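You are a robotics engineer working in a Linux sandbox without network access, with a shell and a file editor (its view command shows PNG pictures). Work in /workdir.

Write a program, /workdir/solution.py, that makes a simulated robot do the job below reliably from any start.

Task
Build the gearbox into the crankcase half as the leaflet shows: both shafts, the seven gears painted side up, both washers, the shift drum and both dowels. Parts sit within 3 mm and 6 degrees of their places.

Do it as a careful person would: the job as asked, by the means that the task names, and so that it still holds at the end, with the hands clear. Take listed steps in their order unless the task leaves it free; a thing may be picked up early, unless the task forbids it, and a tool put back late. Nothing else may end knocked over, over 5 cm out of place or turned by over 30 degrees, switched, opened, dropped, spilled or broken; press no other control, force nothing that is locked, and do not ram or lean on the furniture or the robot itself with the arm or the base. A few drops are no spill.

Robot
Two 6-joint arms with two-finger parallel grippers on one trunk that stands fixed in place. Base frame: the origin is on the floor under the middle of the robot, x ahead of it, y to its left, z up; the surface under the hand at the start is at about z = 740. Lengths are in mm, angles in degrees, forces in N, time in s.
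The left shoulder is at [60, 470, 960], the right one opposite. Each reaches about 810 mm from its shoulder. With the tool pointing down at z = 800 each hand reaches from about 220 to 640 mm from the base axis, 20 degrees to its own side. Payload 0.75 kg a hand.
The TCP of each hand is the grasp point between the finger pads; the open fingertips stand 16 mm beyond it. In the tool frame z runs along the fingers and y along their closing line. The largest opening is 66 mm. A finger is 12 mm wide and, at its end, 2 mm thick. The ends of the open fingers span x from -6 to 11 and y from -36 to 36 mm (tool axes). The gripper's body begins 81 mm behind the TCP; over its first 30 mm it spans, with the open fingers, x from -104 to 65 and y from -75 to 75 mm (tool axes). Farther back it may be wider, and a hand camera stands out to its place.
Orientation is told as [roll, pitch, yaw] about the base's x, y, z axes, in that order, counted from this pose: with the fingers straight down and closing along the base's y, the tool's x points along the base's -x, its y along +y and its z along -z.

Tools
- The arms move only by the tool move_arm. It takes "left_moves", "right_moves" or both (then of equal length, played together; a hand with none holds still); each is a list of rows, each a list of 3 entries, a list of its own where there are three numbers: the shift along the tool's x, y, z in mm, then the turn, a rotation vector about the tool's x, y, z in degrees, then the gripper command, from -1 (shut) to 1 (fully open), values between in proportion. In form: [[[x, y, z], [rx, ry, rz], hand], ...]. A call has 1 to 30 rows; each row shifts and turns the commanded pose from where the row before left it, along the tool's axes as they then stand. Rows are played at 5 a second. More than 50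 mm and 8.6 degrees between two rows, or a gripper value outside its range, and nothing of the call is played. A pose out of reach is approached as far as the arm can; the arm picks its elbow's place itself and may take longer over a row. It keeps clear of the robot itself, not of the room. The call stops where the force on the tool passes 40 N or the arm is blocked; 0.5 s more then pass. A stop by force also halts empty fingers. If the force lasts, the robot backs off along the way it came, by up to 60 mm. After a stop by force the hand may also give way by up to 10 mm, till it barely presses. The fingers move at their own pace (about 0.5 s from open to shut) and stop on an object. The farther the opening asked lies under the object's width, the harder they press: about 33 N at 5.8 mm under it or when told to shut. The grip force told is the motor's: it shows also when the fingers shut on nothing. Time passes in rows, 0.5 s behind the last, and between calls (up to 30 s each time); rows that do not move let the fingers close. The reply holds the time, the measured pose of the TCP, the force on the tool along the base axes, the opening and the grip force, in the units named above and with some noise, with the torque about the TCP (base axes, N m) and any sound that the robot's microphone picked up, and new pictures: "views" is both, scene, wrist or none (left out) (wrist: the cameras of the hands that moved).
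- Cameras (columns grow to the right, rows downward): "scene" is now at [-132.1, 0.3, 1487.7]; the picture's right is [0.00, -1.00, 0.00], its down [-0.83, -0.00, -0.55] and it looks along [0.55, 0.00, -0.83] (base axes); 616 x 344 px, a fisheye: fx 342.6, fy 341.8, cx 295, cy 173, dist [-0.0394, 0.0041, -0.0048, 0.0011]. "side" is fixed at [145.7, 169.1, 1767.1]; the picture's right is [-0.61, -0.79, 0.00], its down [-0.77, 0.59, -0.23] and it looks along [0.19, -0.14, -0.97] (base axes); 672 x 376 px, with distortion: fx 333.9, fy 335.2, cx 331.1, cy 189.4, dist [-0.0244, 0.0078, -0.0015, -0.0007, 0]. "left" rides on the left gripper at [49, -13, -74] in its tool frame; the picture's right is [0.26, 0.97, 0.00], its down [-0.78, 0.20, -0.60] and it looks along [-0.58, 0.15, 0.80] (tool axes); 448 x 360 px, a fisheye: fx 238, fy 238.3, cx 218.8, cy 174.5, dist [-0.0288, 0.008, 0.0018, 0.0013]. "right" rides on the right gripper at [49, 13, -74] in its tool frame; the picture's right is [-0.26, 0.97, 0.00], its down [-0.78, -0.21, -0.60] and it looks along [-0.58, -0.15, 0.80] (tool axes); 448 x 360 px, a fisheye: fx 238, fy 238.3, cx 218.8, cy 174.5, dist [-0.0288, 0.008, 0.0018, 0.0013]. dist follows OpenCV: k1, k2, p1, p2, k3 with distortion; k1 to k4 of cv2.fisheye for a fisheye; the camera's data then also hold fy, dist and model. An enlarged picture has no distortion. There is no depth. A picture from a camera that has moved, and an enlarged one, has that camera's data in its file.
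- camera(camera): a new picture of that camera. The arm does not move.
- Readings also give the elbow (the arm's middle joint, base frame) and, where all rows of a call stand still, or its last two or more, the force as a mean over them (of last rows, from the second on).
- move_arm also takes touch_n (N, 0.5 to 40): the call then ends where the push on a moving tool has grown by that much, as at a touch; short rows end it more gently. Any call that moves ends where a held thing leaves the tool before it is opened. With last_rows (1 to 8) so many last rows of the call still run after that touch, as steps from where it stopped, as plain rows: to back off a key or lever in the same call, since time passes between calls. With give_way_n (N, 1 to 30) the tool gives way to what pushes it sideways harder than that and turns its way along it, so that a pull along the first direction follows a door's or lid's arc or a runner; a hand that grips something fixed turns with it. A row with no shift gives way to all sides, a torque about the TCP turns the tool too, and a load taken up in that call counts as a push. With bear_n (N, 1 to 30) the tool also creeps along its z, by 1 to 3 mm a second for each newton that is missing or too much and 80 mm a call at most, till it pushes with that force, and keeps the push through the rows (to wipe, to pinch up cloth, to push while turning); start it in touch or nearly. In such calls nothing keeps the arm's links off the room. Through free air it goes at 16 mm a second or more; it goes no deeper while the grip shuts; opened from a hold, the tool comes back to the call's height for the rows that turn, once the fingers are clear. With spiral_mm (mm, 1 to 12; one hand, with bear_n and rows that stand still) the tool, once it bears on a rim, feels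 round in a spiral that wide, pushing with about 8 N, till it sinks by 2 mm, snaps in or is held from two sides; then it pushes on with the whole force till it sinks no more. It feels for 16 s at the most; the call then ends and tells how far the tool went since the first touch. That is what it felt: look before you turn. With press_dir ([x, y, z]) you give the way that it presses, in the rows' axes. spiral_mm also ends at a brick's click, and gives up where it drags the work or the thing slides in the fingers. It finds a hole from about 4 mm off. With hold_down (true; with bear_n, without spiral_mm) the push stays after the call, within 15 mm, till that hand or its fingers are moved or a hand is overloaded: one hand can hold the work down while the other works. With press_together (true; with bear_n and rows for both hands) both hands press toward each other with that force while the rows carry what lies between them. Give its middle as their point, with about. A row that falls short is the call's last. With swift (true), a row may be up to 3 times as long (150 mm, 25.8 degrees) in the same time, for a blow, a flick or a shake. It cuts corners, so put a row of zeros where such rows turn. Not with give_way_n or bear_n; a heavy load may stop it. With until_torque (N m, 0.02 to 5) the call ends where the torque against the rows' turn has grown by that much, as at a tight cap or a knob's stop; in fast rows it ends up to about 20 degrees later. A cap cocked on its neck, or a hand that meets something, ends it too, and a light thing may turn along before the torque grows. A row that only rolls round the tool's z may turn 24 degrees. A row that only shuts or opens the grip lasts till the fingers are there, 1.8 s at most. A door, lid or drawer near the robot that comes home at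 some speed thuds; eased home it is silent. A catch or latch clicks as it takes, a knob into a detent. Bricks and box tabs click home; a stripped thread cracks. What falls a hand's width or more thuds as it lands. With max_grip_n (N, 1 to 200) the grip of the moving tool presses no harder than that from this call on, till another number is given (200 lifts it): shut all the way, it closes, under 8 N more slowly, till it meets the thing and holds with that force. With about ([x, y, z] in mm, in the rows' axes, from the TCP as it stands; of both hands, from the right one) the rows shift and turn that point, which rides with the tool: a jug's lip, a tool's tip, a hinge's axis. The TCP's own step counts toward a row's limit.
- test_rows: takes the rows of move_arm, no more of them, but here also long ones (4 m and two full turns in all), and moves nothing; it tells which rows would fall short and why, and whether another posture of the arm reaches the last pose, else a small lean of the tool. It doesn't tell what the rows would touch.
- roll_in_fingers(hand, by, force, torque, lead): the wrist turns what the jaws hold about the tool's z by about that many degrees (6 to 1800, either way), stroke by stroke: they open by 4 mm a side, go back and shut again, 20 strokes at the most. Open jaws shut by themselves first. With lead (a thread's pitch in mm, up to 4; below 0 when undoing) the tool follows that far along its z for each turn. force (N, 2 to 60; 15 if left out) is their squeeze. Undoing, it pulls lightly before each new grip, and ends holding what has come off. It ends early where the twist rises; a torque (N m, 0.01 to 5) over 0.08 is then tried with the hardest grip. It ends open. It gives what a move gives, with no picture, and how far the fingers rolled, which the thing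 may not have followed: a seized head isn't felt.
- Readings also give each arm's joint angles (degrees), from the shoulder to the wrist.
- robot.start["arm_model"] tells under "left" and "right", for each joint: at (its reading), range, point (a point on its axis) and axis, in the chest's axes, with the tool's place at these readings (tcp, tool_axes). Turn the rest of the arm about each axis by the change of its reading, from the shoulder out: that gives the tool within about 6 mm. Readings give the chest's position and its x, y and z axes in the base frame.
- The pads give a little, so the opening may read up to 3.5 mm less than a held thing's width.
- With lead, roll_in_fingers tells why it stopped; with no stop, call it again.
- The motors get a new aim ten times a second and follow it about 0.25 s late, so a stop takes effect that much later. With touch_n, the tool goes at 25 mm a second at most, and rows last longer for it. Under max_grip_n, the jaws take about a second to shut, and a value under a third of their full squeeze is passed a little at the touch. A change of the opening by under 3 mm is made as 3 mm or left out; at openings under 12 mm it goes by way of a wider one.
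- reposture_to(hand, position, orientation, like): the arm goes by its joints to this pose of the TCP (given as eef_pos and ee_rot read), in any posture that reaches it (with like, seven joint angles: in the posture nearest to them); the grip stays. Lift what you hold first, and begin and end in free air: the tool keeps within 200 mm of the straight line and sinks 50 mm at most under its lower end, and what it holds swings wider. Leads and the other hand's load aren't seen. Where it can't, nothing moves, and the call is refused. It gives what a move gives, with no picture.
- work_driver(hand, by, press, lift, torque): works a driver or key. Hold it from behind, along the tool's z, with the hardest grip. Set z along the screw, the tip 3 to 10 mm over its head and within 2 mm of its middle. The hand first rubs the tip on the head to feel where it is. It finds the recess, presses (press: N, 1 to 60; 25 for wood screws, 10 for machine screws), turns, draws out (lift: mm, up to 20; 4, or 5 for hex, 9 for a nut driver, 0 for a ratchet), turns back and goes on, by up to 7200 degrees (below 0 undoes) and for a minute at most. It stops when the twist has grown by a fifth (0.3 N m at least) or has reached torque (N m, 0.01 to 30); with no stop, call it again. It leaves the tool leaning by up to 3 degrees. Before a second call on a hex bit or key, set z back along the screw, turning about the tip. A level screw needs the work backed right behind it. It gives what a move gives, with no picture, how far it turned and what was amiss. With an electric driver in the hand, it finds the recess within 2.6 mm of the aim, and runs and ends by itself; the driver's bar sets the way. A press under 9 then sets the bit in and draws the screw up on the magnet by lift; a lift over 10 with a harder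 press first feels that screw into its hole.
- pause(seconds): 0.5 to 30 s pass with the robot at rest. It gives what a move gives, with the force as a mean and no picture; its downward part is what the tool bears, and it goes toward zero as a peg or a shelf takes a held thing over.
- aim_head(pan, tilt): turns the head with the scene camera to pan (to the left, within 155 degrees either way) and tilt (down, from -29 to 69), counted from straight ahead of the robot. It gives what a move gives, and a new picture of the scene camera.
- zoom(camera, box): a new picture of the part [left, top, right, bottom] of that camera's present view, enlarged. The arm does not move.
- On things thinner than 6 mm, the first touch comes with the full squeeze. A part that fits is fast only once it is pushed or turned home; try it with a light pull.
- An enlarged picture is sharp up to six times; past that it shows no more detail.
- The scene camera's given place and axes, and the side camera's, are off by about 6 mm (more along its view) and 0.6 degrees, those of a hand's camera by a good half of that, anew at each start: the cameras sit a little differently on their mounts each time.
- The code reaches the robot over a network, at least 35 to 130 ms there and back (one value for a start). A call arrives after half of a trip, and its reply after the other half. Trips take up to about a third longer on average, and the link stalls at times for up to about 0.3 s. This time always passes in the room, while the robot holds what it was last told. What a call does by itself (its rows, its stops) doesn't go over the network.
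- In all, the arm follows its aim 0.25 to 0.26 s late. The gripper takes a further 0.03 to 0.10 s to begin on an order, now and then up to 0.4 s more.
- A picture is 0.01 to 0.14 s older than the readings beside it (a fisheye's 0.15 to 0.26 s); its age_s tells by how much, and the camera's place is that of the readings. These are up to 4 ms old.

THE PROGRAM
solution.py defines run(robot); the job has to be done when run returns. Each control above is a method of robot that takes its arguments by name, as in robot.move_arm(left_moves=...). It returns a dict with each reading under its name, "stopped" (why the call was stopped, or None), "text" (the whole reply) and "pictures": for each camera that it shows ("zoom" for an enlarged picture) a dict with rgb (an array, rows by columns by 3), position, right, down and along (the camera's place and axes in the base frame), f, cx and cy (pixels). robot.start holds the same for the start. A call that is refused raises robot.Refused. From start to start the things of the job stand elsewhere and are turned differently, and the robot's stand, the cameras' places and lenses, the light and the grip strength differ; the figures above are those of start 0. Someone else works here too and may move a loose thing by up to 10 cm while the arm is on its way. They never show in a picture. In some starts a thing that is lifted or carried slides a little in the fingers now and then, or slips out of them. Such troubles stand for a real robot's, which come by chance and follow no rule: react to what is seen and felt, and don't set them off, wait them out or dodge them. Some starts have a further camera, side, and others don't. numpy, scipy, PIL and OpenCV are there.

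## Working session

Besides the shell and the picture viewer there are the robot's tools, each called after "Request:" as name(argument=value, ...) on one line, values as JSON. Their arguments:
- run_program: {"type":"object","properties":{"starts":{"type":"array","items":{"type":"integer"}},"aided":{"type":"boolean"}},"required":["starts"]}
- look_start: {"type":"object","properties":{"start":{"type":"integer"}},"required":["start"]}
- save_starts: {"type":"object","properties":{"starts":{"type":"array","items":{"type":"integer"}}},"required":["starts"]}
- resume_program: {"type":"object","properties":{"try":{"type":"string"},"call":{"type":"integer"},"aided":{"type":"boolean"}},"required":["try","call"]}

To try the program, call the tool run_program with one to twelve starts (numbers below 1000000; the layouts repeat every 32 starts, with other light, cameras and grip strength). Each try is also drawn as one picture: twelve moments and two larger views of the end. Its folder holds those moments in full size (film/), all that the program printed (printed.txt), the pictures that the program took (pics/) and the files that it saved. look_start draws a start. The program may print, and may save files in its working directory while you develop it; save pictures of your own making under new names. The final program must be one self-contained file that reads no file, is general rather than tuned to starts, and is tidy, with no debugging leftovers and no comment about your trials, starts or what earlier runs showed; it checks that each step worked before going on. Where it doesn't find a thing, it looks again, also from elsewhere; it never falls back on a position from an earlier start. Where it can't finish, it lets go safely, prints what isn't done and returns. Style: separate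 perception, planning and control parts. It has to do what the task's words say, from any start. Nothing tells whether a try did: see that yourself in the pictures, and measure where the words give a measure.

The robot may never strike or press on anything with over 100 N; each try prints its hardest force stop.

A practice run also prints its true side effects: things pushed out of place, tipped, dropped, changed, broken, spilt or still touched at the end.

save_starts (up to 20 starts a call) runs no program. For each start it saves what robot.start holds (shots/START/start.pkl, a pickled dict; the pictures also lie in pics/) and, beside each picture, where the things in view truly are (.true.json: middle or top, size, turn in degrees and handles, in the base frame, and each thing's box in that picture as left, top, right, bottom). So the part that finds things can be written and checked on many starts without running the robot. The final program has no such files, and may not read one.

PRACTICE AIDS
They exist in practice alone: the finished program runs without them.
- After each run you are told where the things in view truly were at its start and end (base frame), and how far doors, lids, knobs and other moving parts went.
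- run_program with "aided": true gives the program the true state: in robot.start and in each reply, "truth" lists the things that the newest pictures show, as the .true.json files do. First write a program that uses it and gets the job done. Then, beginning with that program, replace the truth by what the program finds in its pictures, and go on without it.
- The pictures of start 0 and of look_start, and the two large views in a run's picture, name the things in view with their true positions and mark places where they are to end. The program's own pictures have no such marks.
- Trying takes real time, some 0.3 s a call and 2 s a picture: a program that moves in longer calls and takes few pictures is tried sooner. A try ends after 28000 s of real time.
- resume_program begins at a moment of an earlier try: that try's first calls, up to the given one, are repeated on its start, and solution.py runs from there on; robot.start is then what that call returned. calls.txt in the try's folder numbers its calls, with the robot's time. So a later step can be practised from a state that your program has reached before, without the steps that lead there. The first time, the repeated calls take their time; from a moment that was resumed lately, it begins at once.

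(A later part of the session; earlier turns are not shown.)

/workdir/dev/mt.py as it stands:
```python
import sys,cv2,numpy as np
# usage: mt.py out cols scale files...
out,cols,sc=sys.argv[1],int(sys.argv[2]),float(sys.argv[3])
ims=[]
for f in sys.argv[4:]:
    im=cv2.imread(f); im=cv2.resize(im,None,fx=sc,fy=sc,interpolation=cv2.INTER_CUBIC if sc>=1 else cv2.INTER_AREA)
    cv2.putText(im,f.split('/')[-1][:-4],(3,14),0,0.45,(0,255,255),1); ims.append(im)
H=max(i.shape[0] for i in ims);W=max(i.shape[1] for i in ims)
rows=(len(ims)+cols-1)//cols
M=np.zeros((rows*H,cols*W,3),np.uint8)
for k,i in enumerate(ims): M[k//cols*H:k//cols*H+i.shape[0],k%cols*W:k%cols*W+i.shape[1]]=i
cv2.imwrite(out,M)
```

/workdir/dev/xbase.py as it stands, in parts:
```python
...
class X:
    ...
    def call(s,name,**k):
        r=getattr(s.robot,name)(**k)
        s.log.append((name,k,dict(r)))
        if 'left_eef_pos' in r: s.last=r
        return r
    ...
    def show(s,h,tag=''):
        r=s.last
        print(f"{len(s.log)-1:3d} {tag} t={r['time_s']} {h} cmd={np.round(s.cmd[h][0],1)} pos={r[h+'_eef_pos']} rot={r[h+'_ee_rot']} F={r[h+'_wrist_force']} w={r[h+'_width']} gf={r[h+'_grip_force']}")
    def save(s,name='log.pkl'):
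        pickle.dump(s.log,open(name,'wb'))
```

View /workdir/view/a.png

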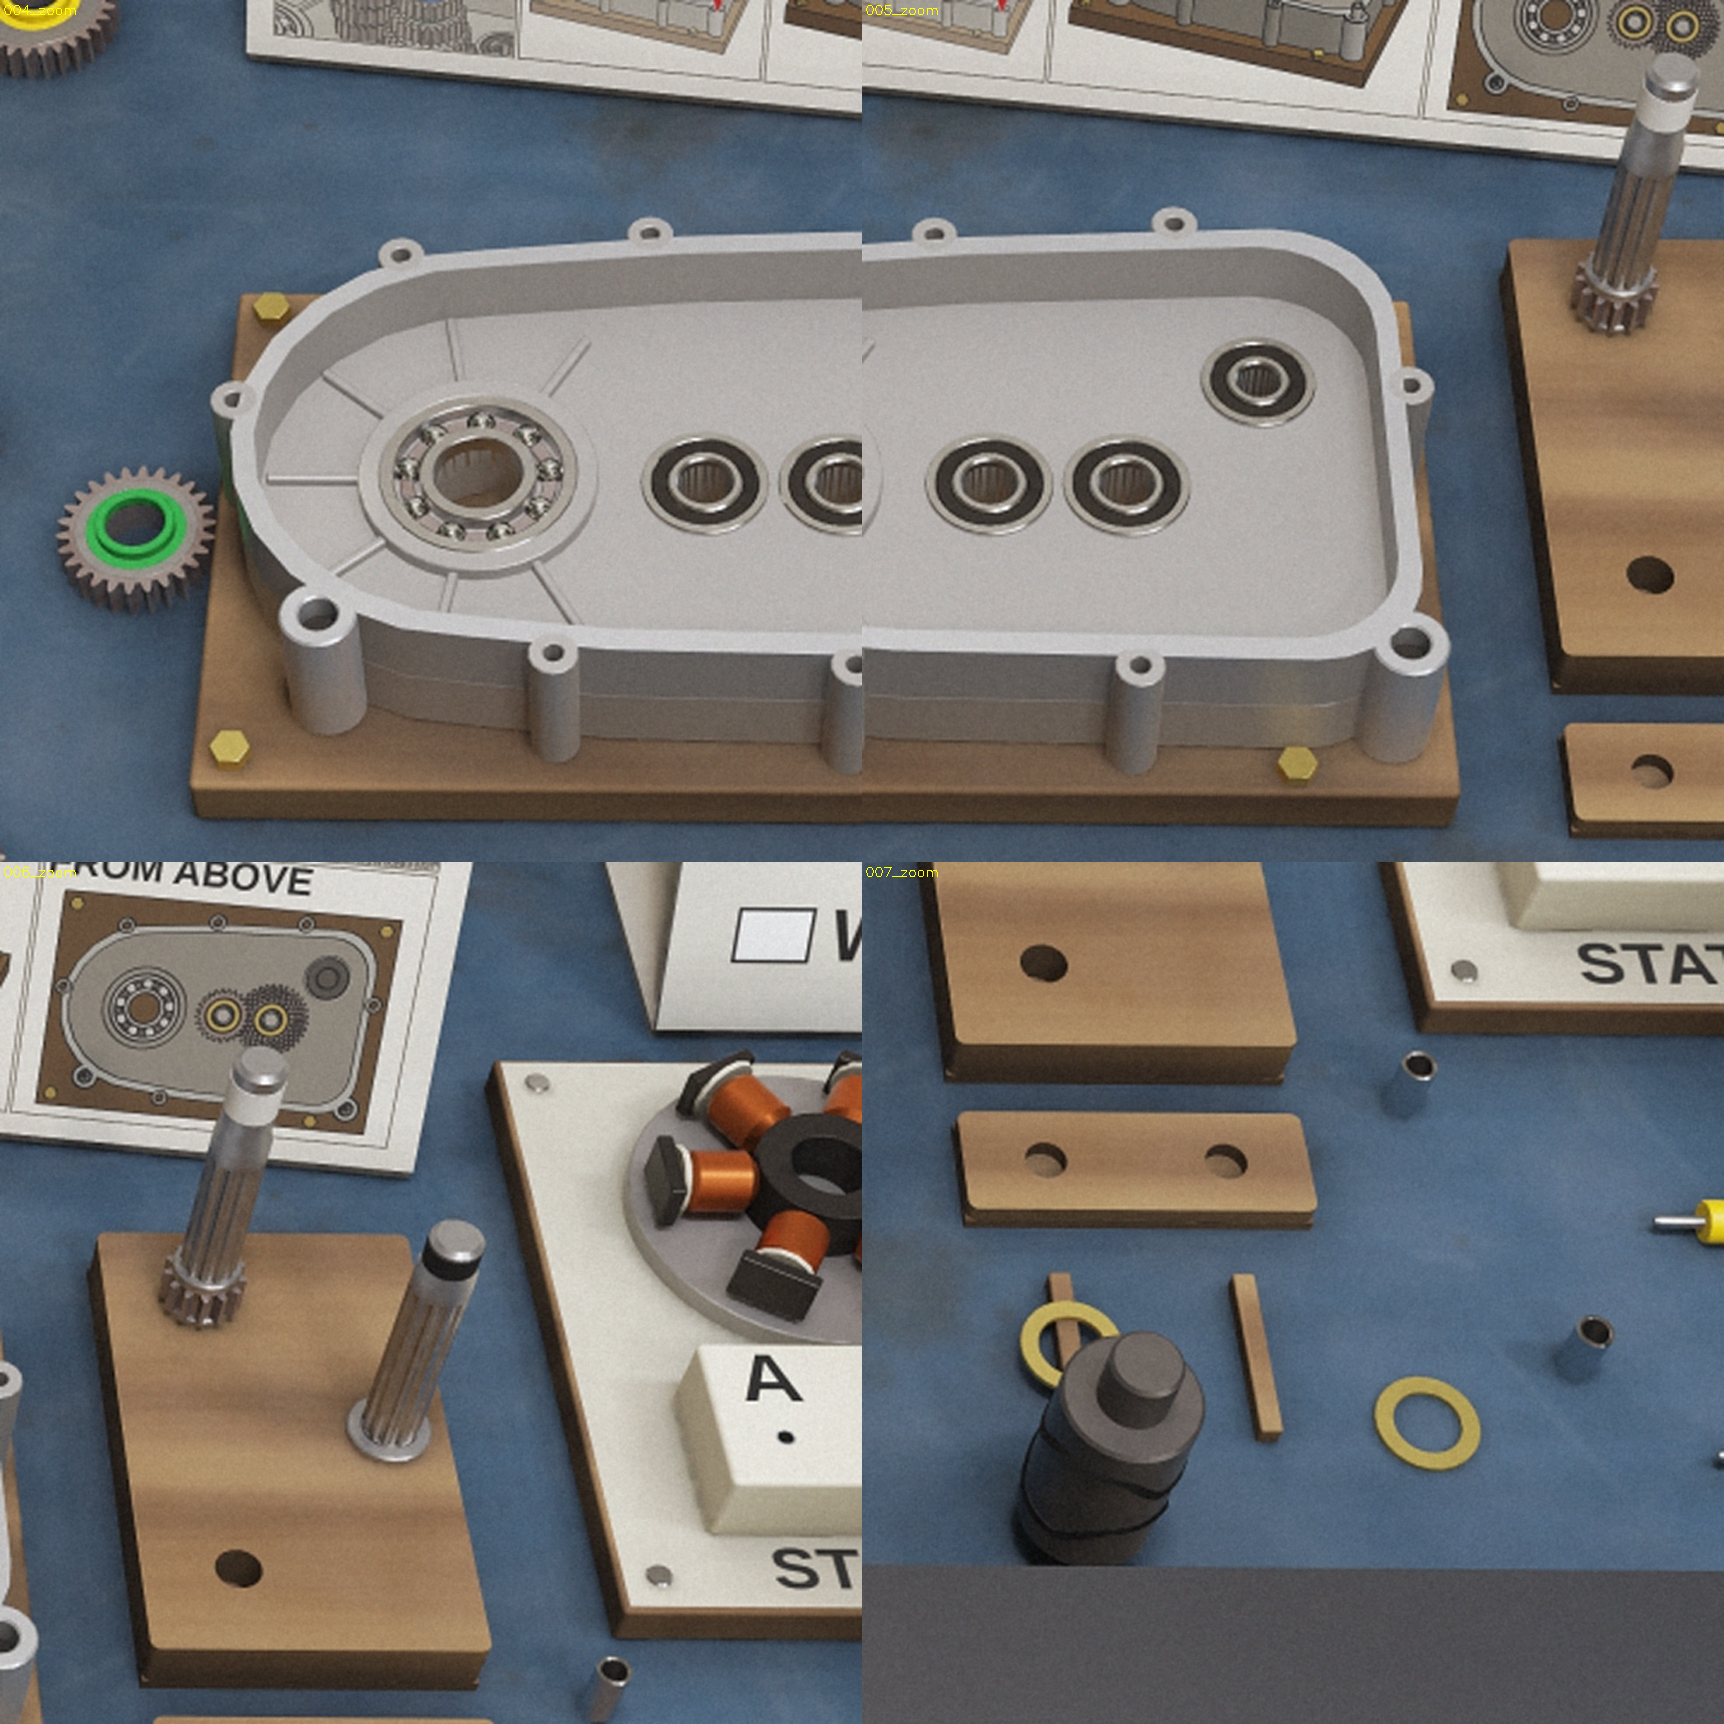

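```bash
cd /workdir; cat > dev/kin.py <<'E'
import numpy as np
from scipy.spatial.transform import Rotation as Rot
R0=np.diag([-1.,1,-1])
def rot(rpy): return Rot.from_euler('xyz',rpy,degrees=True).as_matrix()@R0
def rx(a): c,s=np.cos(a),np.sin(a); return np.array([[1,0,0],[0,c,-s],[0,s,c]])
def ry(a): c,s=np.cos(a),np.sin(a); return np.array([[c,0,s],[0,1,0],[-s,0,c]])
def rz(a): c,s=np.cos(a),np.sin(a); return np.array([[c,-s,0],[s,c,0],[0,0,1]])
SG={'left':1,'right':-1}
UP=np.array([59.55,0,300.]); FORE=300.; HAND=199.7
def fk(h,q6,frames=False):
    s=SG[h]; q=np.radians(q6)
    S=np.array([60,470.*s,960]); R1=rz(-s*q[0]); R2=R1@ry(q[1]); E=S+R2@UP
    R3=R2@ry(q[2]); W=E+R3[:,2]*FORE; R4=R3@rz(-s*q[3]); R5=R4@ry(q[4]); R6=R5@rz(-s*q[5])
    p=W+R6[:,2]*HAND
    if frames:
        ax=np.array([-s*np.array([0,0,1.]),R1[:,1],R1[:,1],-s*R3[:,2],R4[:,1],-s*R5[:,2]])
        return p,R6,ax,np.array([S,S,E,E,W,W])
    return p,R6
def ik(h,p,R):
    s=SG[h]; W=np.asarray(p)-R[:,2]*HAND-np.array([60,470.*s,960])
    az=np.arctan2(W[1],W[0]); r=np.hypot(W[0],W[1]); d=np.hypot(r,W[2]); L=np.linalg.norm(UP); off=np.arctan2(UP[0],UP[2])
    c=(d*d-L*L-FORE**2)/(2*L*FORE)
    if abs(c)>1: return None
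    b=np.arccos(c); a=np.arctan2(r,W[2])-np.arctan2(FORE*np.sin(b),L+FORE*np.cos(b))
    q2=a-off;q3=b+off
    M=(rz(az)@ry(q2+q3)).T@R
    q5=np.arccos(np.clip(M[2,2],-1,1)); q4=np.arctan2(M[1,2],M[0,2]); q6=np.arctan2(M[2,1],-M[2,0])
    return np.degrees([-s*az,q2,q3,-s*q4,q5,-s*q6])
def j6(r,h): q=r[h+'_joint angles']; return np.array([q[0],q[1],q[3],q[4],q[5],q[6]])
def tool(az,tilt,flip=False):
    R=rz(np.radians(az))@ry(np.radians(-tilt))@R0
    return R@rz(np.pi) if flip else R
def azim(h,p): return np.degrees(np.arctan2(p[1]-470*SG[h],p[0]-60))
E
python3 - <<'E'
import sys; sys.path.insert(0,'/workdir/dev')
from kin import *
import pickle,json
L=pickle.load(open('runs/004_start0/log.pkl','rb'))
for i in (0,1,9,16,37,44,68):
    r=L[i][2]
    for h in ('left','right'):
        p,R=fk(h,j6(r,h)); print(h,np.round(p-r[h+'_eef_pos'],1),np.round(np.degrees(Rot.from_matrix(R.T@rot(r[h+'_ee_rot'])).as_rotvec()),2),np.round(ik(h,r[h+'_eef_pos'],rot(r[h+'_ee_rot']))-j6(r,h),2))
def ray(f,u,v):
    c=json.load(open(f)); d=np.array(c['right'])*(u-c['cx'])/c['f']+np.array(c['down'])*(v-c['cy'])/c['f']+np.array(c['along']); return np.array(c['position']),d
def hit(f,u,v,z):
    o,d=ray(f,u,v); return np.round(o+d*(z-o[2])/d[2],1)
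d='runs/004_start0/pics/'
for n,u,v,z in (('A',232,400,800),('B',401,255,800),('C',650,233,800),('dL',317,612,800),('f1',553,653,800),('big',479,470,778),('main',705,481,775),('green',135,521,755),('hex',229,745,760),('boardc',195,785,755),('boardb',197,818,740),('dLbase',328,705,755)):
    print(n,hit(d+'004_zoom.json',u/1.4,v/1.4,z))
for n,u,v,z in (('D',1174,223,800),('E',1411,386,800),('dR',1411,643,800),('f2',1140,665,800),('cnt',1126,481,775),('drum',1257,380,775),('mtop',1672,72,862)):
    print(n,hit(d+'005_zoom.json',(u-862)/1.4,v/1.4,z))
E
```

```text
left [-0.  -0.2  0.5] [-0.05 -0.03 -0.1 ] [ 0.01  0.    0.09 -0.05 -0.08  0.11]
right [-0.3 -0.1 -0.5] [-0.05 -0.09  0.1 ] [-0.01 -0.02 -0.07 -0.03 -0.01  0.09]
left [ 0.1 -0.3  0.1] [-0.04 -0.01 -0.07] [-0.03 -0.03  0.05 -0.04 -0.02  0.06]
right [-0.   0.1 -0.2] [ 0.   -0.06  0.1 ] [ 0.01 -0.03  0.   -0.05 -0.01  0.11]
left [-0.4  0.1 -0.4] [ 0.05 -0.12 -0.05] [-0.02 -0.02 -0.06  0.02 -0.05  0.02]
right [ 0.   0.  -0.5] [-0.07 -0.04  0.09] [-0.01 -0.26  0.4   0.   -0.22  0.05]
left [-0.   0.1  0.5] [ 0.03 -0.02 -0.05] [-0.    0.01  0.1   0.02 -0.14  0.05]
right [-0.  -0.   0.3] [ 0.   -0.02  0.1 ] [ 0.01  0.02  0.03 -0.03 -0.06  0.13]
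left [ 0.2 -0.2  0.3] [ 0.01 -0.03 -0.15] [-0.04 -0.06  0.1   0.   -0.07  0.11]
right [0.4 0.  0.3] [-0.02  0.01 -0.  ] [ 0.03 -0.01  0.08  0.01 -0.03  0.04]
left [0.4 0.2 0.3] [-0.01 -0.03 -0.05] [ 0.08 -0.08  0.13 -0.02 -0.07  0.14]
right [ 0.3 -0.1  0.5] [ 0.05 -0.04  0.01] [ 0.04  0.05  0.01 -0.03  0.    0.06]
left [ 0.1 -0.2  0.4] [-0.05  0.05 -0.04] [-0.01  0.02  0.05 -0.04 -0.02  0.03]
right [ 0.3 -0.2  0.6] [-0.02 -0.01 -0.02] [ 0.04  0.03  0.08  0.01 -0.1   0.04]
A [419.  113.8 800. ]
B [471.4  69.8 800. ]
C [ 4.796e+02 -6.000e-01  8.000e+02]
dL [348.4  86.3 800. ]
f1 [335.5  24.5 800. ]
big [411.7  46.9 778. ]
main [410.2 -15.9 775. ]
green [411.1 145.4 755. ]
hex [332.7 112.4 760. ]
boardc [323.2 121.3 755. ]
boardb [322.  122.4 740. ]
dLbase [348.8  87.2 755. ]
D [483.7 -68.9 800. ]
E [ 424.2 -131.4  800. ]
dR [ 338.9 -124.1  800. ]
f2 [332.  -53.6 800. ]
cnt [410.5 -54.  775. ]
drum [446.5 -92.5 775. ]
mtop [ 482.5 -199.   862. ]
```

```bash
cd /workdir; cat >> dev/xbase.py <<'E'
    def goj(s,hand,p,R,g=None,**k):
        """joint-space line"""
        if g is None: g=s.g[hand]
        s.g[hand]=g
        pa,Ra=s.cmd[hand]; qa=ik(hand,pa,Ra); qb=ik(hand,p,R)
        assert qb is not None and qb[2]>17 and qb[4]<124 and abs(qb[5])<173 and qb[1]<69,qb
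        n=1
        while True:
            P=[fk(hand,qa+(qb-qa)*i/n) for i in range(n+1)]
            rows=[[(P[i][1].T@(P[i+1][0]-P[i][0])).tolist(),np.degrees(Rot.from_matrix(P[i][1].T@P[i+1][1]).as_rotvec()).tolist(),g] for i in range(n)]
            if max(np.linalg.norm(r[0]) for r in rows)<45 and max(np.linalg.norm(r[1]) for r in rows)<8.4: break
            n+=1
        while rows:
            r=s.call('move_arm',**{hand+'_moves':rows[:30]},**k); rows=rows[30:]
            if r['stopped']: print('   STOPPED',r['stopped']); break
            if 'out of reach' in r['text']: print('   REACH')
        s.cmd[hand]=(np.array(p,float),R); s.show(hand,'goj')
        return r
def feas(h,p,R):
    q=ik(h,p,R); return q is not None and q[2]>19 and q[4]<122 and abs(q[5])<170 and q[1]<67 and abs(q[3])<150
E
cat > dev/exp2.py <<'E'
def run(robot):
    x=X(robot)
    T={t['name']:np.array(t['centre']) for t in robot.start['truth']}
    C=T['main shaft']*[1,1,0]+[-80,190,775]
    park={'left':[250,420,1000],'right':[250,-420,1000]}
    for h in park: x.goj(h,park[h],tool(azim(h,park[h]),0))
    x.call('aim_head',pan=0,tilt=55)
    x.call('zoom',camera='scene',box=[240,115,365,195])
    if 'side' in robot.start['pictures']:
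        x.call('zoom',camera='side',box=[290,110,390,210])
    rng=np.random.default_rng(1)
    for h in ('right','left'):
        n=0
        while n<22:
            spin=rng.uniform(-165,165); tilt=rng.uniform(-10,50)
            p=C+[rng.uniform(-110,60),rng.uniform(-150,150),0]; p[2]=rng.uniform(880,980)
            if p[2]<910 and p[1]<C[1]-60: continue
            R=tool(azim(h,p)+rng.uniform(-25,25),tilt)@rz(np.radians(spin))
            if not feas(h,p,R): continue
            cam=p+R@[49,13*-SG[h],-74]; al=R@[-0.58,-0.15*-SG[h],0.8]; dn=R@[-0.78,-0.2*-SG[h],-0.6]
            v=(C-cam)/np.linalg.norm(C-cam)
            if v@al<0.82 or v@dn>0.05: continue
            n+=1
            pa,Ra=x.cmd[h]
            x.goj(h,p,R)
            x.call('pause',seconds=1.0)
            x.call('camera',camera=h)
            if n<=5:
                ri=np.cross(dn,al); u=218.8+238*np.arctan2(v@ri,v@al); w=174.5+238*np.arctan2(v@dn,v@al)
                for du in (-60,60):
                    for dv in (-60,60):
                        b=[max(0,u+du-65),max(0,w+dv-65),min(448,u+du+65),min(360,w+dv+65)]
                        if b[3]-b[1]>40: x.call('zoom',camera=h,box=[int(k) for k in b])
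        x.goj(h,park[h],tool(azim(h,park[h]),0))
    x.save()
E
cat dev/kin.py dev/xbase.py dev/exp2.py > solution.py
```

```text
(no output)
```

Request:
run_program(starts=[0,32], aided=true)

```text
start 0: the program ran to its end; ended at 216 s after 180 calls; force stops 0; side effects: none; picture: runs/005_start0/film.png
truly, at the start (base frame, mm): main shaft middle [500.0, -205.0, 803.0], turned 90.0 degrees; countershaft middle [450.0, -255.0, 795.0], turned 90.0 degrees; red marked gear middle [456.0, 224.0, 748.0], turned 156.0 degrees; yellow marked gear middle [637.0, 203.0, 748.0], turned -73.0 degrees; green marked gear middle [419.0, 149.0, 748.0], turned -180.0 degrees; blue marked gear middle [269.0, -80.0, 748.0], turned -63.0 degrees; white marked gear middle [239.0, 162.0, 748.0], turned 0.0 degrees; orange marked gear middle [247.0, 27.0, 748.0], turned -61.0 degrees; purple marked gear middle [302.0, 195.0, 748.0], turned 158.0 degrees; thrust washer middle [282.0, -200.0, 748.0], turned 90.0 degrees; case dowel middle [282.0, -336.0, 750.0], turned 117.0 degrees; thrust washer middle [264.0, -293.0, 741.0], turned 56.0 degrees; case dowel middle [366.0, -306.0, 750.0], turned 103.0 degrees; shift drum middle [232.0, -195.0, 785.0], turned 158.0 degrees; yellow bullet plug middle [324.0, -386.0, 746.0], turned 0.0 degrees; red bullet plug middle [252.0, -386.0, 746.0], turned 0.0 degrees
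truly, at the end (base frame, mm): main shaft middle [500.0, -205.0, 803.0], turned 90.0 degrees; countershaft middle [450.0, -255.0, 795.0], turned 90.0 degrees; red marked gear middle [456.0, 224.0, 748.0], turned 156.0 degrees; yellow marked gear middle [637.0, 203.0, 748.0], turned -73.0 degrees; green marked gear middle [419.0, 149.0, 748.0], turned -180.0 degrees; blue marked gear middle [269.0, -80.0, 748.0], turned -63.0 degrees; white marked gear middle [239.0, 162.0, 748.0], turned 0.0 degrees; orange marked gear middle [247.0, 27.0, 748.0], turned -61.0 degrees; purple marked gear middle [302.0, 195.0, 748.0], turned 158.0 degrees; thrust washer middle [282.0, -200.0, 748.0], turned 90.0 degrees; case dowel middle [282.0, -336.0, 750.0], turned 117.0 degrees; thrust washer middle [264.0, -293.0, 741.0], turned 56.0 degrees; case dowel middle [366.0, -306.0, 750.0], turned 103.0 degrees; shift drum middle [232.0, -195.0, 785.0], turned 158.0 degrees; red bullet plug middle [252.0, -386.0, 746.0], turned 0.0 degrees; white bullet plug middle [288.0, -416.0, 746.0], turned 0.0 degrees
0, -27.0, -110.5] F=[-2.9, 2.6, -2.0] w=66.0 gf=0.0
122 goj t=137.4 left cmd=[345.3   3.5 957.8] pos=[346.7, 3.6, 964.1] rot=[-34.1, -28.8, 17.6] F=[1.7, -2.5, 3.3] w=66.0 gf=0.1
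129 goj t=142.9 left cmd=[460.9  55.  920.8] pos=[458.0, 55.3, 924.2] rot=[20.5, -9.8, -112.3] F=[-9.1, 9.2, -1.6] w=66.0 gf=0.0
132 goj t=146.1 left cmd=[380.3  41.  912.9] pos=[380.3, 42.6, 900.0] rot=[10.1, -15.3, -81.6] F=[7.8, -9.7, -1.1] w=66.0 gf=0.0
135 goj t=149.1 left cmd=[365.5 118.4 976.6] pos=[364.0, 118.4, 961.5] rot=[-3.2, 1.8, -99.9] F=[0.0, -1.6, -4.9] w=66.0 gf=0.0
138 goj t=152.7 left cmd=[444.  -14.4 902.6] pos=[441.5, -12.7, 905.9] rot=[22.9, -6.9, -145.7] F=[-10.5, 11.3, -1.0] w=66.0 gf=0.0
141 goj t=156.1 left cmd=[340.1  81.7 910. ] pos=[342.4, 81.6, 899.9] rot=[25.6, 23.3, -176.2] F=[6.1, -8.7, -2.1] w=66.0 gf=0.0
144 goj t=162.9 left cmd=[372.6  94.8 971.5] pos=[370.0, 96.0, 968.7] rot=[-16.2, -15.2, 4.5] F=[-4.2, 6.0, -3.6] w=66.0 gf=0.1
147 goj t=165.5 left cmd=[340.7  81.4 913.7] pos=[342.2, 81.5, 922.5] rot=[-12.7, -16.2, -6.1] F=[-0.3, -1.0, 3.5] w=66.0 gf=0.1
150 goj t=169.5 left cmd=[405.6 106.8 966.2] pos=[401.6, 106.8, 969.8] rot=[9.4, -8.5, -75.4] F=[-8.4, 7.7, -3.2] w=66.0 gf=0.1
153 goj t=174.9 left cmd=[400.1 -31.5 938. ] pos=[398.7, -28.9, 940.9] rot=[-25.7, 0.9, 52.1] F=[-7.4, 12.5, -0.8] w=66.0 gf=0.1
156 goj t=177.5 left cmd=[326.6 -11.  959.1] pos=[328.4, -14.0, 944.8] rot=[-19.0, 0.4, 56.8] F=[6.3, -12.8, 0.0] w=66.0 gf=0.0
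159 goj t=182.7 left cmd=[349.9  89.9 951.2] pos=[348.2, 88.5, 942.3] rot=[-15.9, -34.3, -41.6] F=[7.3, -7.3, -1.7] w=66.0 gf=0.1
162 goj t=188.2 left cmd=[370.9  -1.8 940.3] pos=[370.2, -0.1, 943.5] rot=[-16.7, 9.9, 70.0] F=[-7.5, 11.3, -3.0] w=66.0 gf=0.1
165 goj t=193.0 left cmd=[420.8 118.8 960.4] pos=[420.5, 115.8, 946.9] rot=[-2.3, -5.0, -31.7] F=[10.2, -11.4, -0.1] w=66.0 gf=0.0
168 goj t=195.7 left cmd=[368.4 133.1 975.6] pos=[369.7, 132.5, 965.0] rot=[-2.4, -4.5, -45.8] F=[8.7, -9.2, 1.1] w=66.0 gf=0.1
171 goj t=200.8 left cmd=[364.2  73.  911.9] pos=[362.7, 75.2, 915.2] rot=[8.9, 5.1, -161.3] F=[-6.6, 8.4, -0.6] w=66.0 gf=0.1
174 goj t=204.0 left cmd=[388.3  41.5 966.3] pos=[386.4, 40.1, 953.5] rot=[35.7, 20.4, -173.9] F=[6.3, -10.8, -1.2] w=66.0 gf=0.0
177 goj t=211.5 left cmd=[446.2 -65.2 914. ] pos=[443.9, -64.7, 917.2] rot=[-38.9, 8.4, 26.5] F=[-11.0, 11.6, -1.3] w=66.0 gf=0.0
180 goj t=216.3 left cmd=[ 250.  420. 1000.] pos=[252.1, 418.0, 998.7] rot=[-0.9, -0.2, -14.4] F=[6.9, -2.2, 2.4] w=66.0 gf=0.0

start 32: the program ran to its end; ended at 217 s after 180 calls; force stops 0; side effects: none; picture: runs/005_start32/film.png
truly, at the start (base frame, mm): main shaft middle [500.0, -205.0, 803.0], turned 90.0 degrees; countershaft middle [450.0, -255.0, 795.0], turned 90.0 degrees; red marked gear middle [456.0, 224.0, 748.0], turned 156.0 degrees; yellow marked gear middle [637.0, 203.0, 748.0], turned -73.0 degrees; green marked gear middle [419.0, 149.0, 748.0], turned -180.0 degrees; blue marked gear middle [269.0, -80.0, 748.0], turned -63.0 degrees; white marked gear middle [239.0, 162.0, 748.0], turned 0.0 degrees; orange marked gear middle [247.0, 27.0, 748.0], turned -61.0 degrees; purple marked gear middle [302.0, 195.0, 748.0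], turned 158.0 degrees; thrust washer middle [282.0, -200.0, 748.0], turned 90.0 degrees; case dowel middle [282.0, -336.0, 750.0], turned 117.0 degrees; thrust washer middle [264.0, -293.0, 741.0], turned 56.0 degrees; case dowel middle [366.0, -306.0, 750.0], turned 103.0 degrees; shift drum middle [232.0, -195.0, 785.0], turned 158.0 degrees; yellow bullet plug middle [324.0, -386.0, 746.0], turned 0.0 degrees; red bullet plug middle [252.0, -386.0, 746.0], turned 0.0 degrees
truly, at the end (base frame, mm): main shaft middle [500.0, -205.0, 803.0], turned 90.0 degrees; countershaft middle [450.0, -255.0, 795.0], turned 90.0 degrees; red marked gear middle [456.0, 224.0, 748.0], turned 156.0 degrees; yellow marked gear middle [637.0, 203.0, 748.0], turned -73.0 degrees; green marked gear middle [419.0, 149.0, 748.0], turned -180.0 degrees; blue marked gear middle [269.0, -80.0, 748.0], turned -63.0 degrees; white marked gear middle [239.0, 162.0, 748.0], turned 0.0 degrees; orange marked gear middle [247.0, 27.0, 748.0], turned -61.0 degrees; purple marked gear middle [302.0, 195.0, 748.0], turned 158.0 degrees; thrust washer middle [282.0, -200.0, 748.0], turned 90.0 degrees; case dowel middle [282.0, -336.0, 750.0], turned 117.0 degrees; thrust washer middle [264.0, -293.0, 741.0], turned 56.0 degrees; case dowel middle [366.0, -306.0, 750.0], turned 103.0 degrees; shift drum middle [232.0, -195.0, 785.0], turned 158.0 degrees; red bullet plug middle [252.0, -386.0, 746.0], turned 0.0 degrees; white bullet plug middle [288.0, -416.0, 746.0], turned 0.0 degrees
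25.9, -26.9, -110.5] F=[-2.6, 2.3, -2.4] w=66.0 gf=0.0
122 goj t=137.8 left cmd=[345.3   3.5 957.8] pos=[346.4, 4.1, 964.1] rot=[-34.1, -28.8, 17.4] F=[0.9, -2.8, 2.8] w=66.0 gf=0.1
129 goj t=143.3 left cmd=[460.9  55.  920.8] pos=[458.5, 55.5, 924.2] rot=[20.6, -9.8, -112.5] F=[-8.8, 8.9, -1.1] w=66.0 gf=0.1
132 goj t=146.3 left cmd=[380.3  41.  912.9] pos=[381.9, 42.1, 899.0] rot=[10.3, -15.3, -81.9] F=[8.4, -10.7, -1.3] w=66.0 gf=0.0
135 goj t=149.3 left cmd=[365.5 118.4 976.6] pos=[365.7, 116.1, 960.9] rot=[-3.3, 1.7, -99.6] F=[-0.2, -1.1, -5.2] w=66.0 gf=0.1
138 goj t=152.9 left cmd=[444.  -14.4 902.6] pos=[442.0, -12.5, 906.6] rot=[23.1, -6.9, -145.4] F=[-9.2, 11.7, -0.6] w=66.0 gf=0.0
141 goj t=156.3 left cmd=[340.1  81.7 910. ] pos=[342.3, 83.1, 900.3] rot=[25.6, 23.3, -176.2] F=[5.3, -8.3, -1.9] w=66.0 gf=0.3
144 goj t=163.2 left cmd=[372.6  94.8 971.5] pos=[369.8, 95.6, 970.9] rot=[-16.4, -15.5, 4.5] F=[-4.6, 4.3, -2.7] w=66.0 gf=0.0
147 goj t=165.8 left cmd=[340.7  81.4 913.7] pos=[341.1, 81.0, 922.7] rot=[-12.9, -16.4, -6.2] F=[1.3, -1.6, 4.1] w=66.0 gf=0.1
150 goj t=169.8 left cmd=[405.6 106.8 966.2] pos=[401.5, 107.0, 970.2] rot=[9.4, -8.6, -75.2] F=[-7.9, 8.7, -2.5] w=66.0 gf=0.1
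153 goj t=175.2 left cmd=[400.1 -31.5 938. ] pos=[399.7, -29.7, 940.1] rot=[-25.8, 1.0, 52.2] F=[-7.1, 12.1, -1.6] w=66.0 gf=0.2
156 goj t=177.8 left cmd=[326.6 -11.  959.1] pos=[328.5, -13.6, 944.2] rot=[-19.0, 0.3, 56.8] F=[6.1, -12.5, -1.0] w=66.0 gf=0.0
159 goj t=183.0 left cmd=[349.9  89.9 951.2] pos=[347.1, 87.2, 942.0] rot=[-15.9, -34.3, -41.9] F=[6.8, -8.5, -1.0] w=66.0 gf=0.0
162 goj t=188.5 left cmd=[370.9  -1.8 940.3] pos=[370.6, 0.1, 944.2] rot=[-16.9, 10.0, 69.8] F=[-5.9, 10.8, -2.4] w=66.0 gf=0.1
165 goj t=193.3 left cmd=[420.8 118.8 960.4] pos=[421.9, 116.3, 946.8] rot=[-2.6, -5.2, -31.7] F=[10.8, -9.4, -1.0] w=66.0 gf=0.1
168 goj t=195.9 left cmd=[368.4 133.1 975.6] pos=[370.7, 134.1, 965.6] rot=[-2.2, -4.7, -45.5] F=[8.5, -8.5, 1.6] w=66.0 gf=0.0
171 goj t=200.9 left cmd=[364.2  73.  911.9] pos=[362.4, 76.4, 915.4] rot=[8.6, 5.2, -161.2] F=[-5.9, 7.7, -0.7] w=66.0 gf=0.0
174 goj t=204.1 left cmd=[388.3  41.5 966.3] pos=[385.5, 41.0, 953.1] rot=[36.0, 20.4, -174.1] F=[6.6, -9.5, -1.8] w=66.0 gf=0.0
177 goj t=211.6 left cmd=[446.2 -65.2 914. ] pos=[442.8, -64.8, 917.7] rot=[-39.0, 8.3, 26.5] F=[-9.2, 10.6, 0.2] w=66.0 gf=0.1
180 goj t=216.5 left cmd=[ 250.  420. 1000.] pos=[250.8, 416.5, 998.9] rot=[-1.1, -0.5, -14.7] F=[6.1, -2.1, 1.4] w=66.0 gf=0.1
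```

```bash
cd /workdir; ls runs
```

```text
003_start0
004_start0
005_start0
005_start32
```

```bash
cd /workdir; d=runs/005_start0/pics; python3 dev/mt.py view/a.png 5 0.85 $(ls $d/*_right.png | sed -n 2,11p) $(ls $d/*_left.png | sed -n 2,11p); python3 dev/mt.py view/b.png 4 1 $(ls $d/*_zoom.png | sed -n 3,14p)
```

```text
(no output)
```

View /workdir/view/a.png

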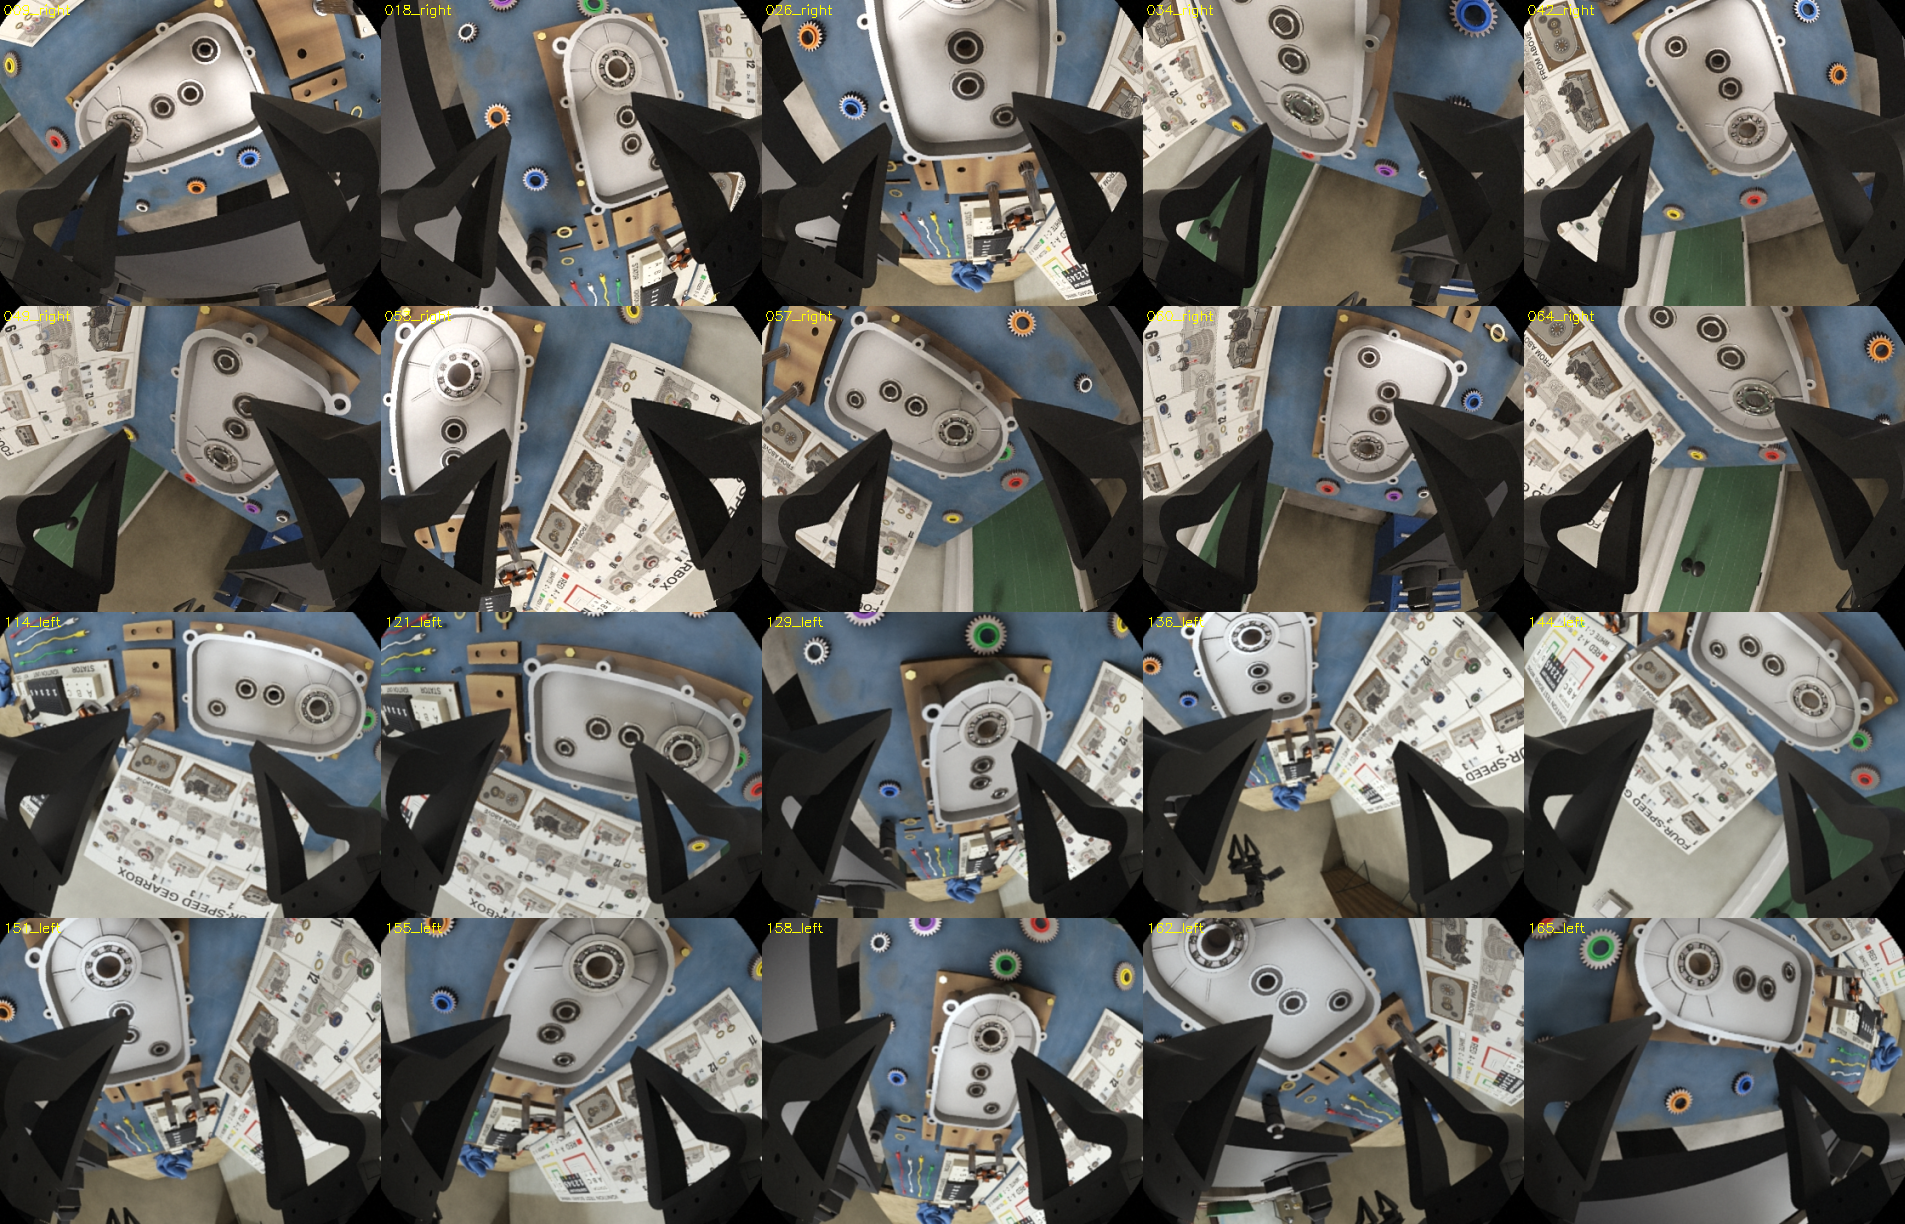

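View /workdir/view/b.png

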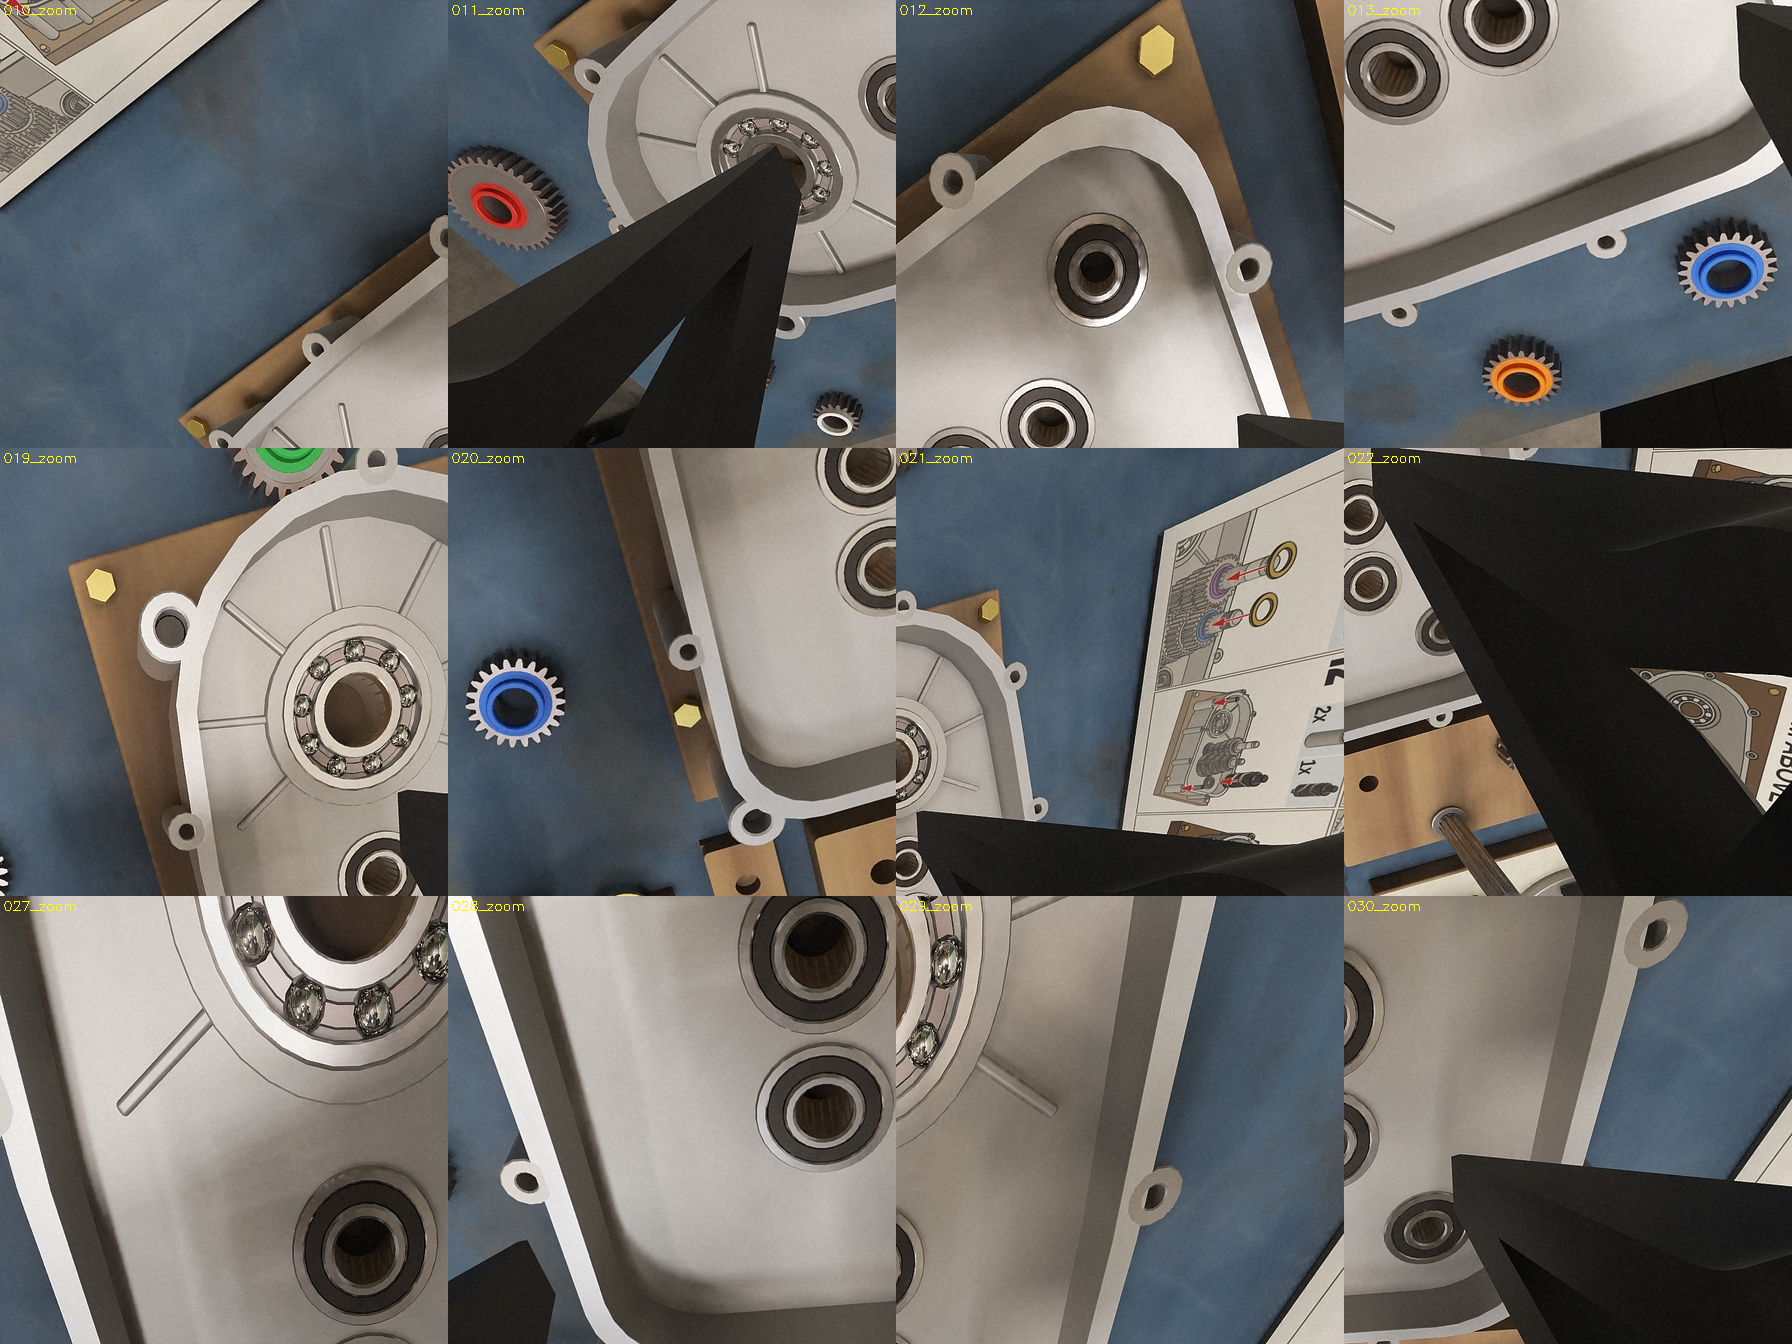

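```bash
cd /workdir; cat > dev/vis0.py <<'E'
import numpy as np, cv2, pickle
from kin import *
class Cam:
    def __init__(s,pic):
        s.rgb=pic['rgb']; s.p=np.array(pic['position'],float)
        R=np.stack([pic['right'],pic['down'],pic['along']],1); u,_,vt=np.linalg.svd(R); s.R=u@vt
        s.f=np.array([pic['f'],pic.get('fy',pic['f'])]); s.c=np.array([pic['cx'],pic['cy']]); s.k=pic.get('dist'); s.model=pic.get('model')
        s.gray=cv2.cvtColor(s.rgb,cv2.COLOR_RGB2GRAY).astype(np.float32)
        s.p0=s.p.copy(); s.R0=s.R.copy()
    def pix(s,X):
        if s.model=='fisheye':
            r=np.hypot(X[...,0],X[...,1])+1e-9; t=np.arctan2(r,X[...,2]); t2=t*t; k=s.k
            m=X[...,:2]*(t*(1+t2*(k[0]+t2*(k[1]+t2*(k[2]+t2*k[3]))))/r)[...,None]
        else:
            m=X[...,:2]/np.maximum(X[...,2:],1e-3)
            if s.model=='radial':
                k=s.k;x,y=m[...,0],m[...,1];r2=x*x+y*y;a=1+r2*(k[0]+r2*(k[1]+r2*k[4]))
                m=np.stack([x*a+2*k[2]*x*y+k[3]*(r2+2*x*x),y*a+k[2]*(r2+2*y*y)+2*k[3]*x*y],-1)
        return m*s.f+s.c
    def proj(s,P): return s.pix((np.asarray(P,float)-s.p)@s.R)
    def rayc(s,uv):
        m=(np.asarray(uv,float)-s.c)/s.f
        if s.model=='fisheye':
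            d=np.linalg.norm(m,axis=-1)+1e-12;t=d.copy();k=s.k
            for _ in range(8): t2=t*t; t=d/(1+t2*(k[0]+t2*(k[1]+t2*(k[2]+t2*k[3]))))
            return np.concatenate([m*(np.sin(t)/d)[...,None],np.cos(t)[...,None]],-1)
        X=np.concatenate([m,np.ones(m.shape[:-1]+(1,))],-1)
        if s.model=='radial':
            for _ in range(8): X[...,:2]+=(uv-s.pix(X))/s.f
        return X/np.linalg.norm(X,axis=-1,keepdims=True)
    def hit(s,uv,z):
        d=s.rayc(uv)@s.R.T; return s.p+d*((z-s.p[2])/d[...,2])[...,None]
def samp(img,uv):
    sh=uv.shape[:-1]; m=uv.reshape(-1,2).astype(np.float32); n=len(m); W=1024; pad=(-n)%W
    m=np.vstack([m,np.zeros((pad,2),np.float32)]).reshape(-1,W,2)
    o=cv2.remap(img,m,None,cv2.INTER_LINEAR,borderMode=cv2.BORDER_CONSTANT)
    return o.reshape((-1,)+img.shape[2:])[:n].reshape(sh+img.shape[2:])
def ortho(cam,x0,x1,y0,y1,z,res):
    X,Y=np.meshgrid(np.arange(x1,x0,-res),np.arange(y1,y0,-res),indexing='ij')
    return samp(cam.rgb,cam.proj(np.stack([X,Y,np.full_like(X,z)],-1)))
def loadviews(f):
    L=pickle.load(open(f,'rb')); V=[]
    for i,(n,k,r) in enumerate(L):
        if n in('camera','zoom'):
            c=Cam(list(r['pictures'].values())[0]); c.name=k['camera']; c.zoom=n=='zoom'; c.r=r; c.i=i; V.append(c)
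    return L,V
E
cat > dev/t1.py <<'E'
import sys; sys.path.insert(0,'dev')
from vis0 import *
L,V=loadviews('runs/005_start0/log.pkl')
print([(i,v.name,v.zoom) for i,v in enumerate(V)][:14])
for i in (0,1): cv2.imwrite(f'view/v{i}.png',cv2.resize(V[i].rgb[:,:,::-1],None,fx=1.5,fy=1.5,interpolation=cv2.INTER_CUBIC))
for i in (2,7): cv2.imwrite(f'view/v{i}.png',cv2.resize(V[i].rgb[:,:,::-1],None,fx=2.25,fy=2.25,interpolation=cv2.INTER_CUBIC))
E
python3 dev/t1.py; python3 dev/mt.py view/a.png 2 1 view/v{0,1,2,7}.png
```

```text
[(0, 'scene', True), (1, 'side', True), (2, 'right', False), (3, 'right', True), (4, 'right', True), (5, 'right', True), (6, 'right', True), (7, 'right', False), (8, 'right', True), (9, 'right', True), (10, 'right', True), (11, 'right', True), (12, 'right', False), (13, 'right', True)]
```

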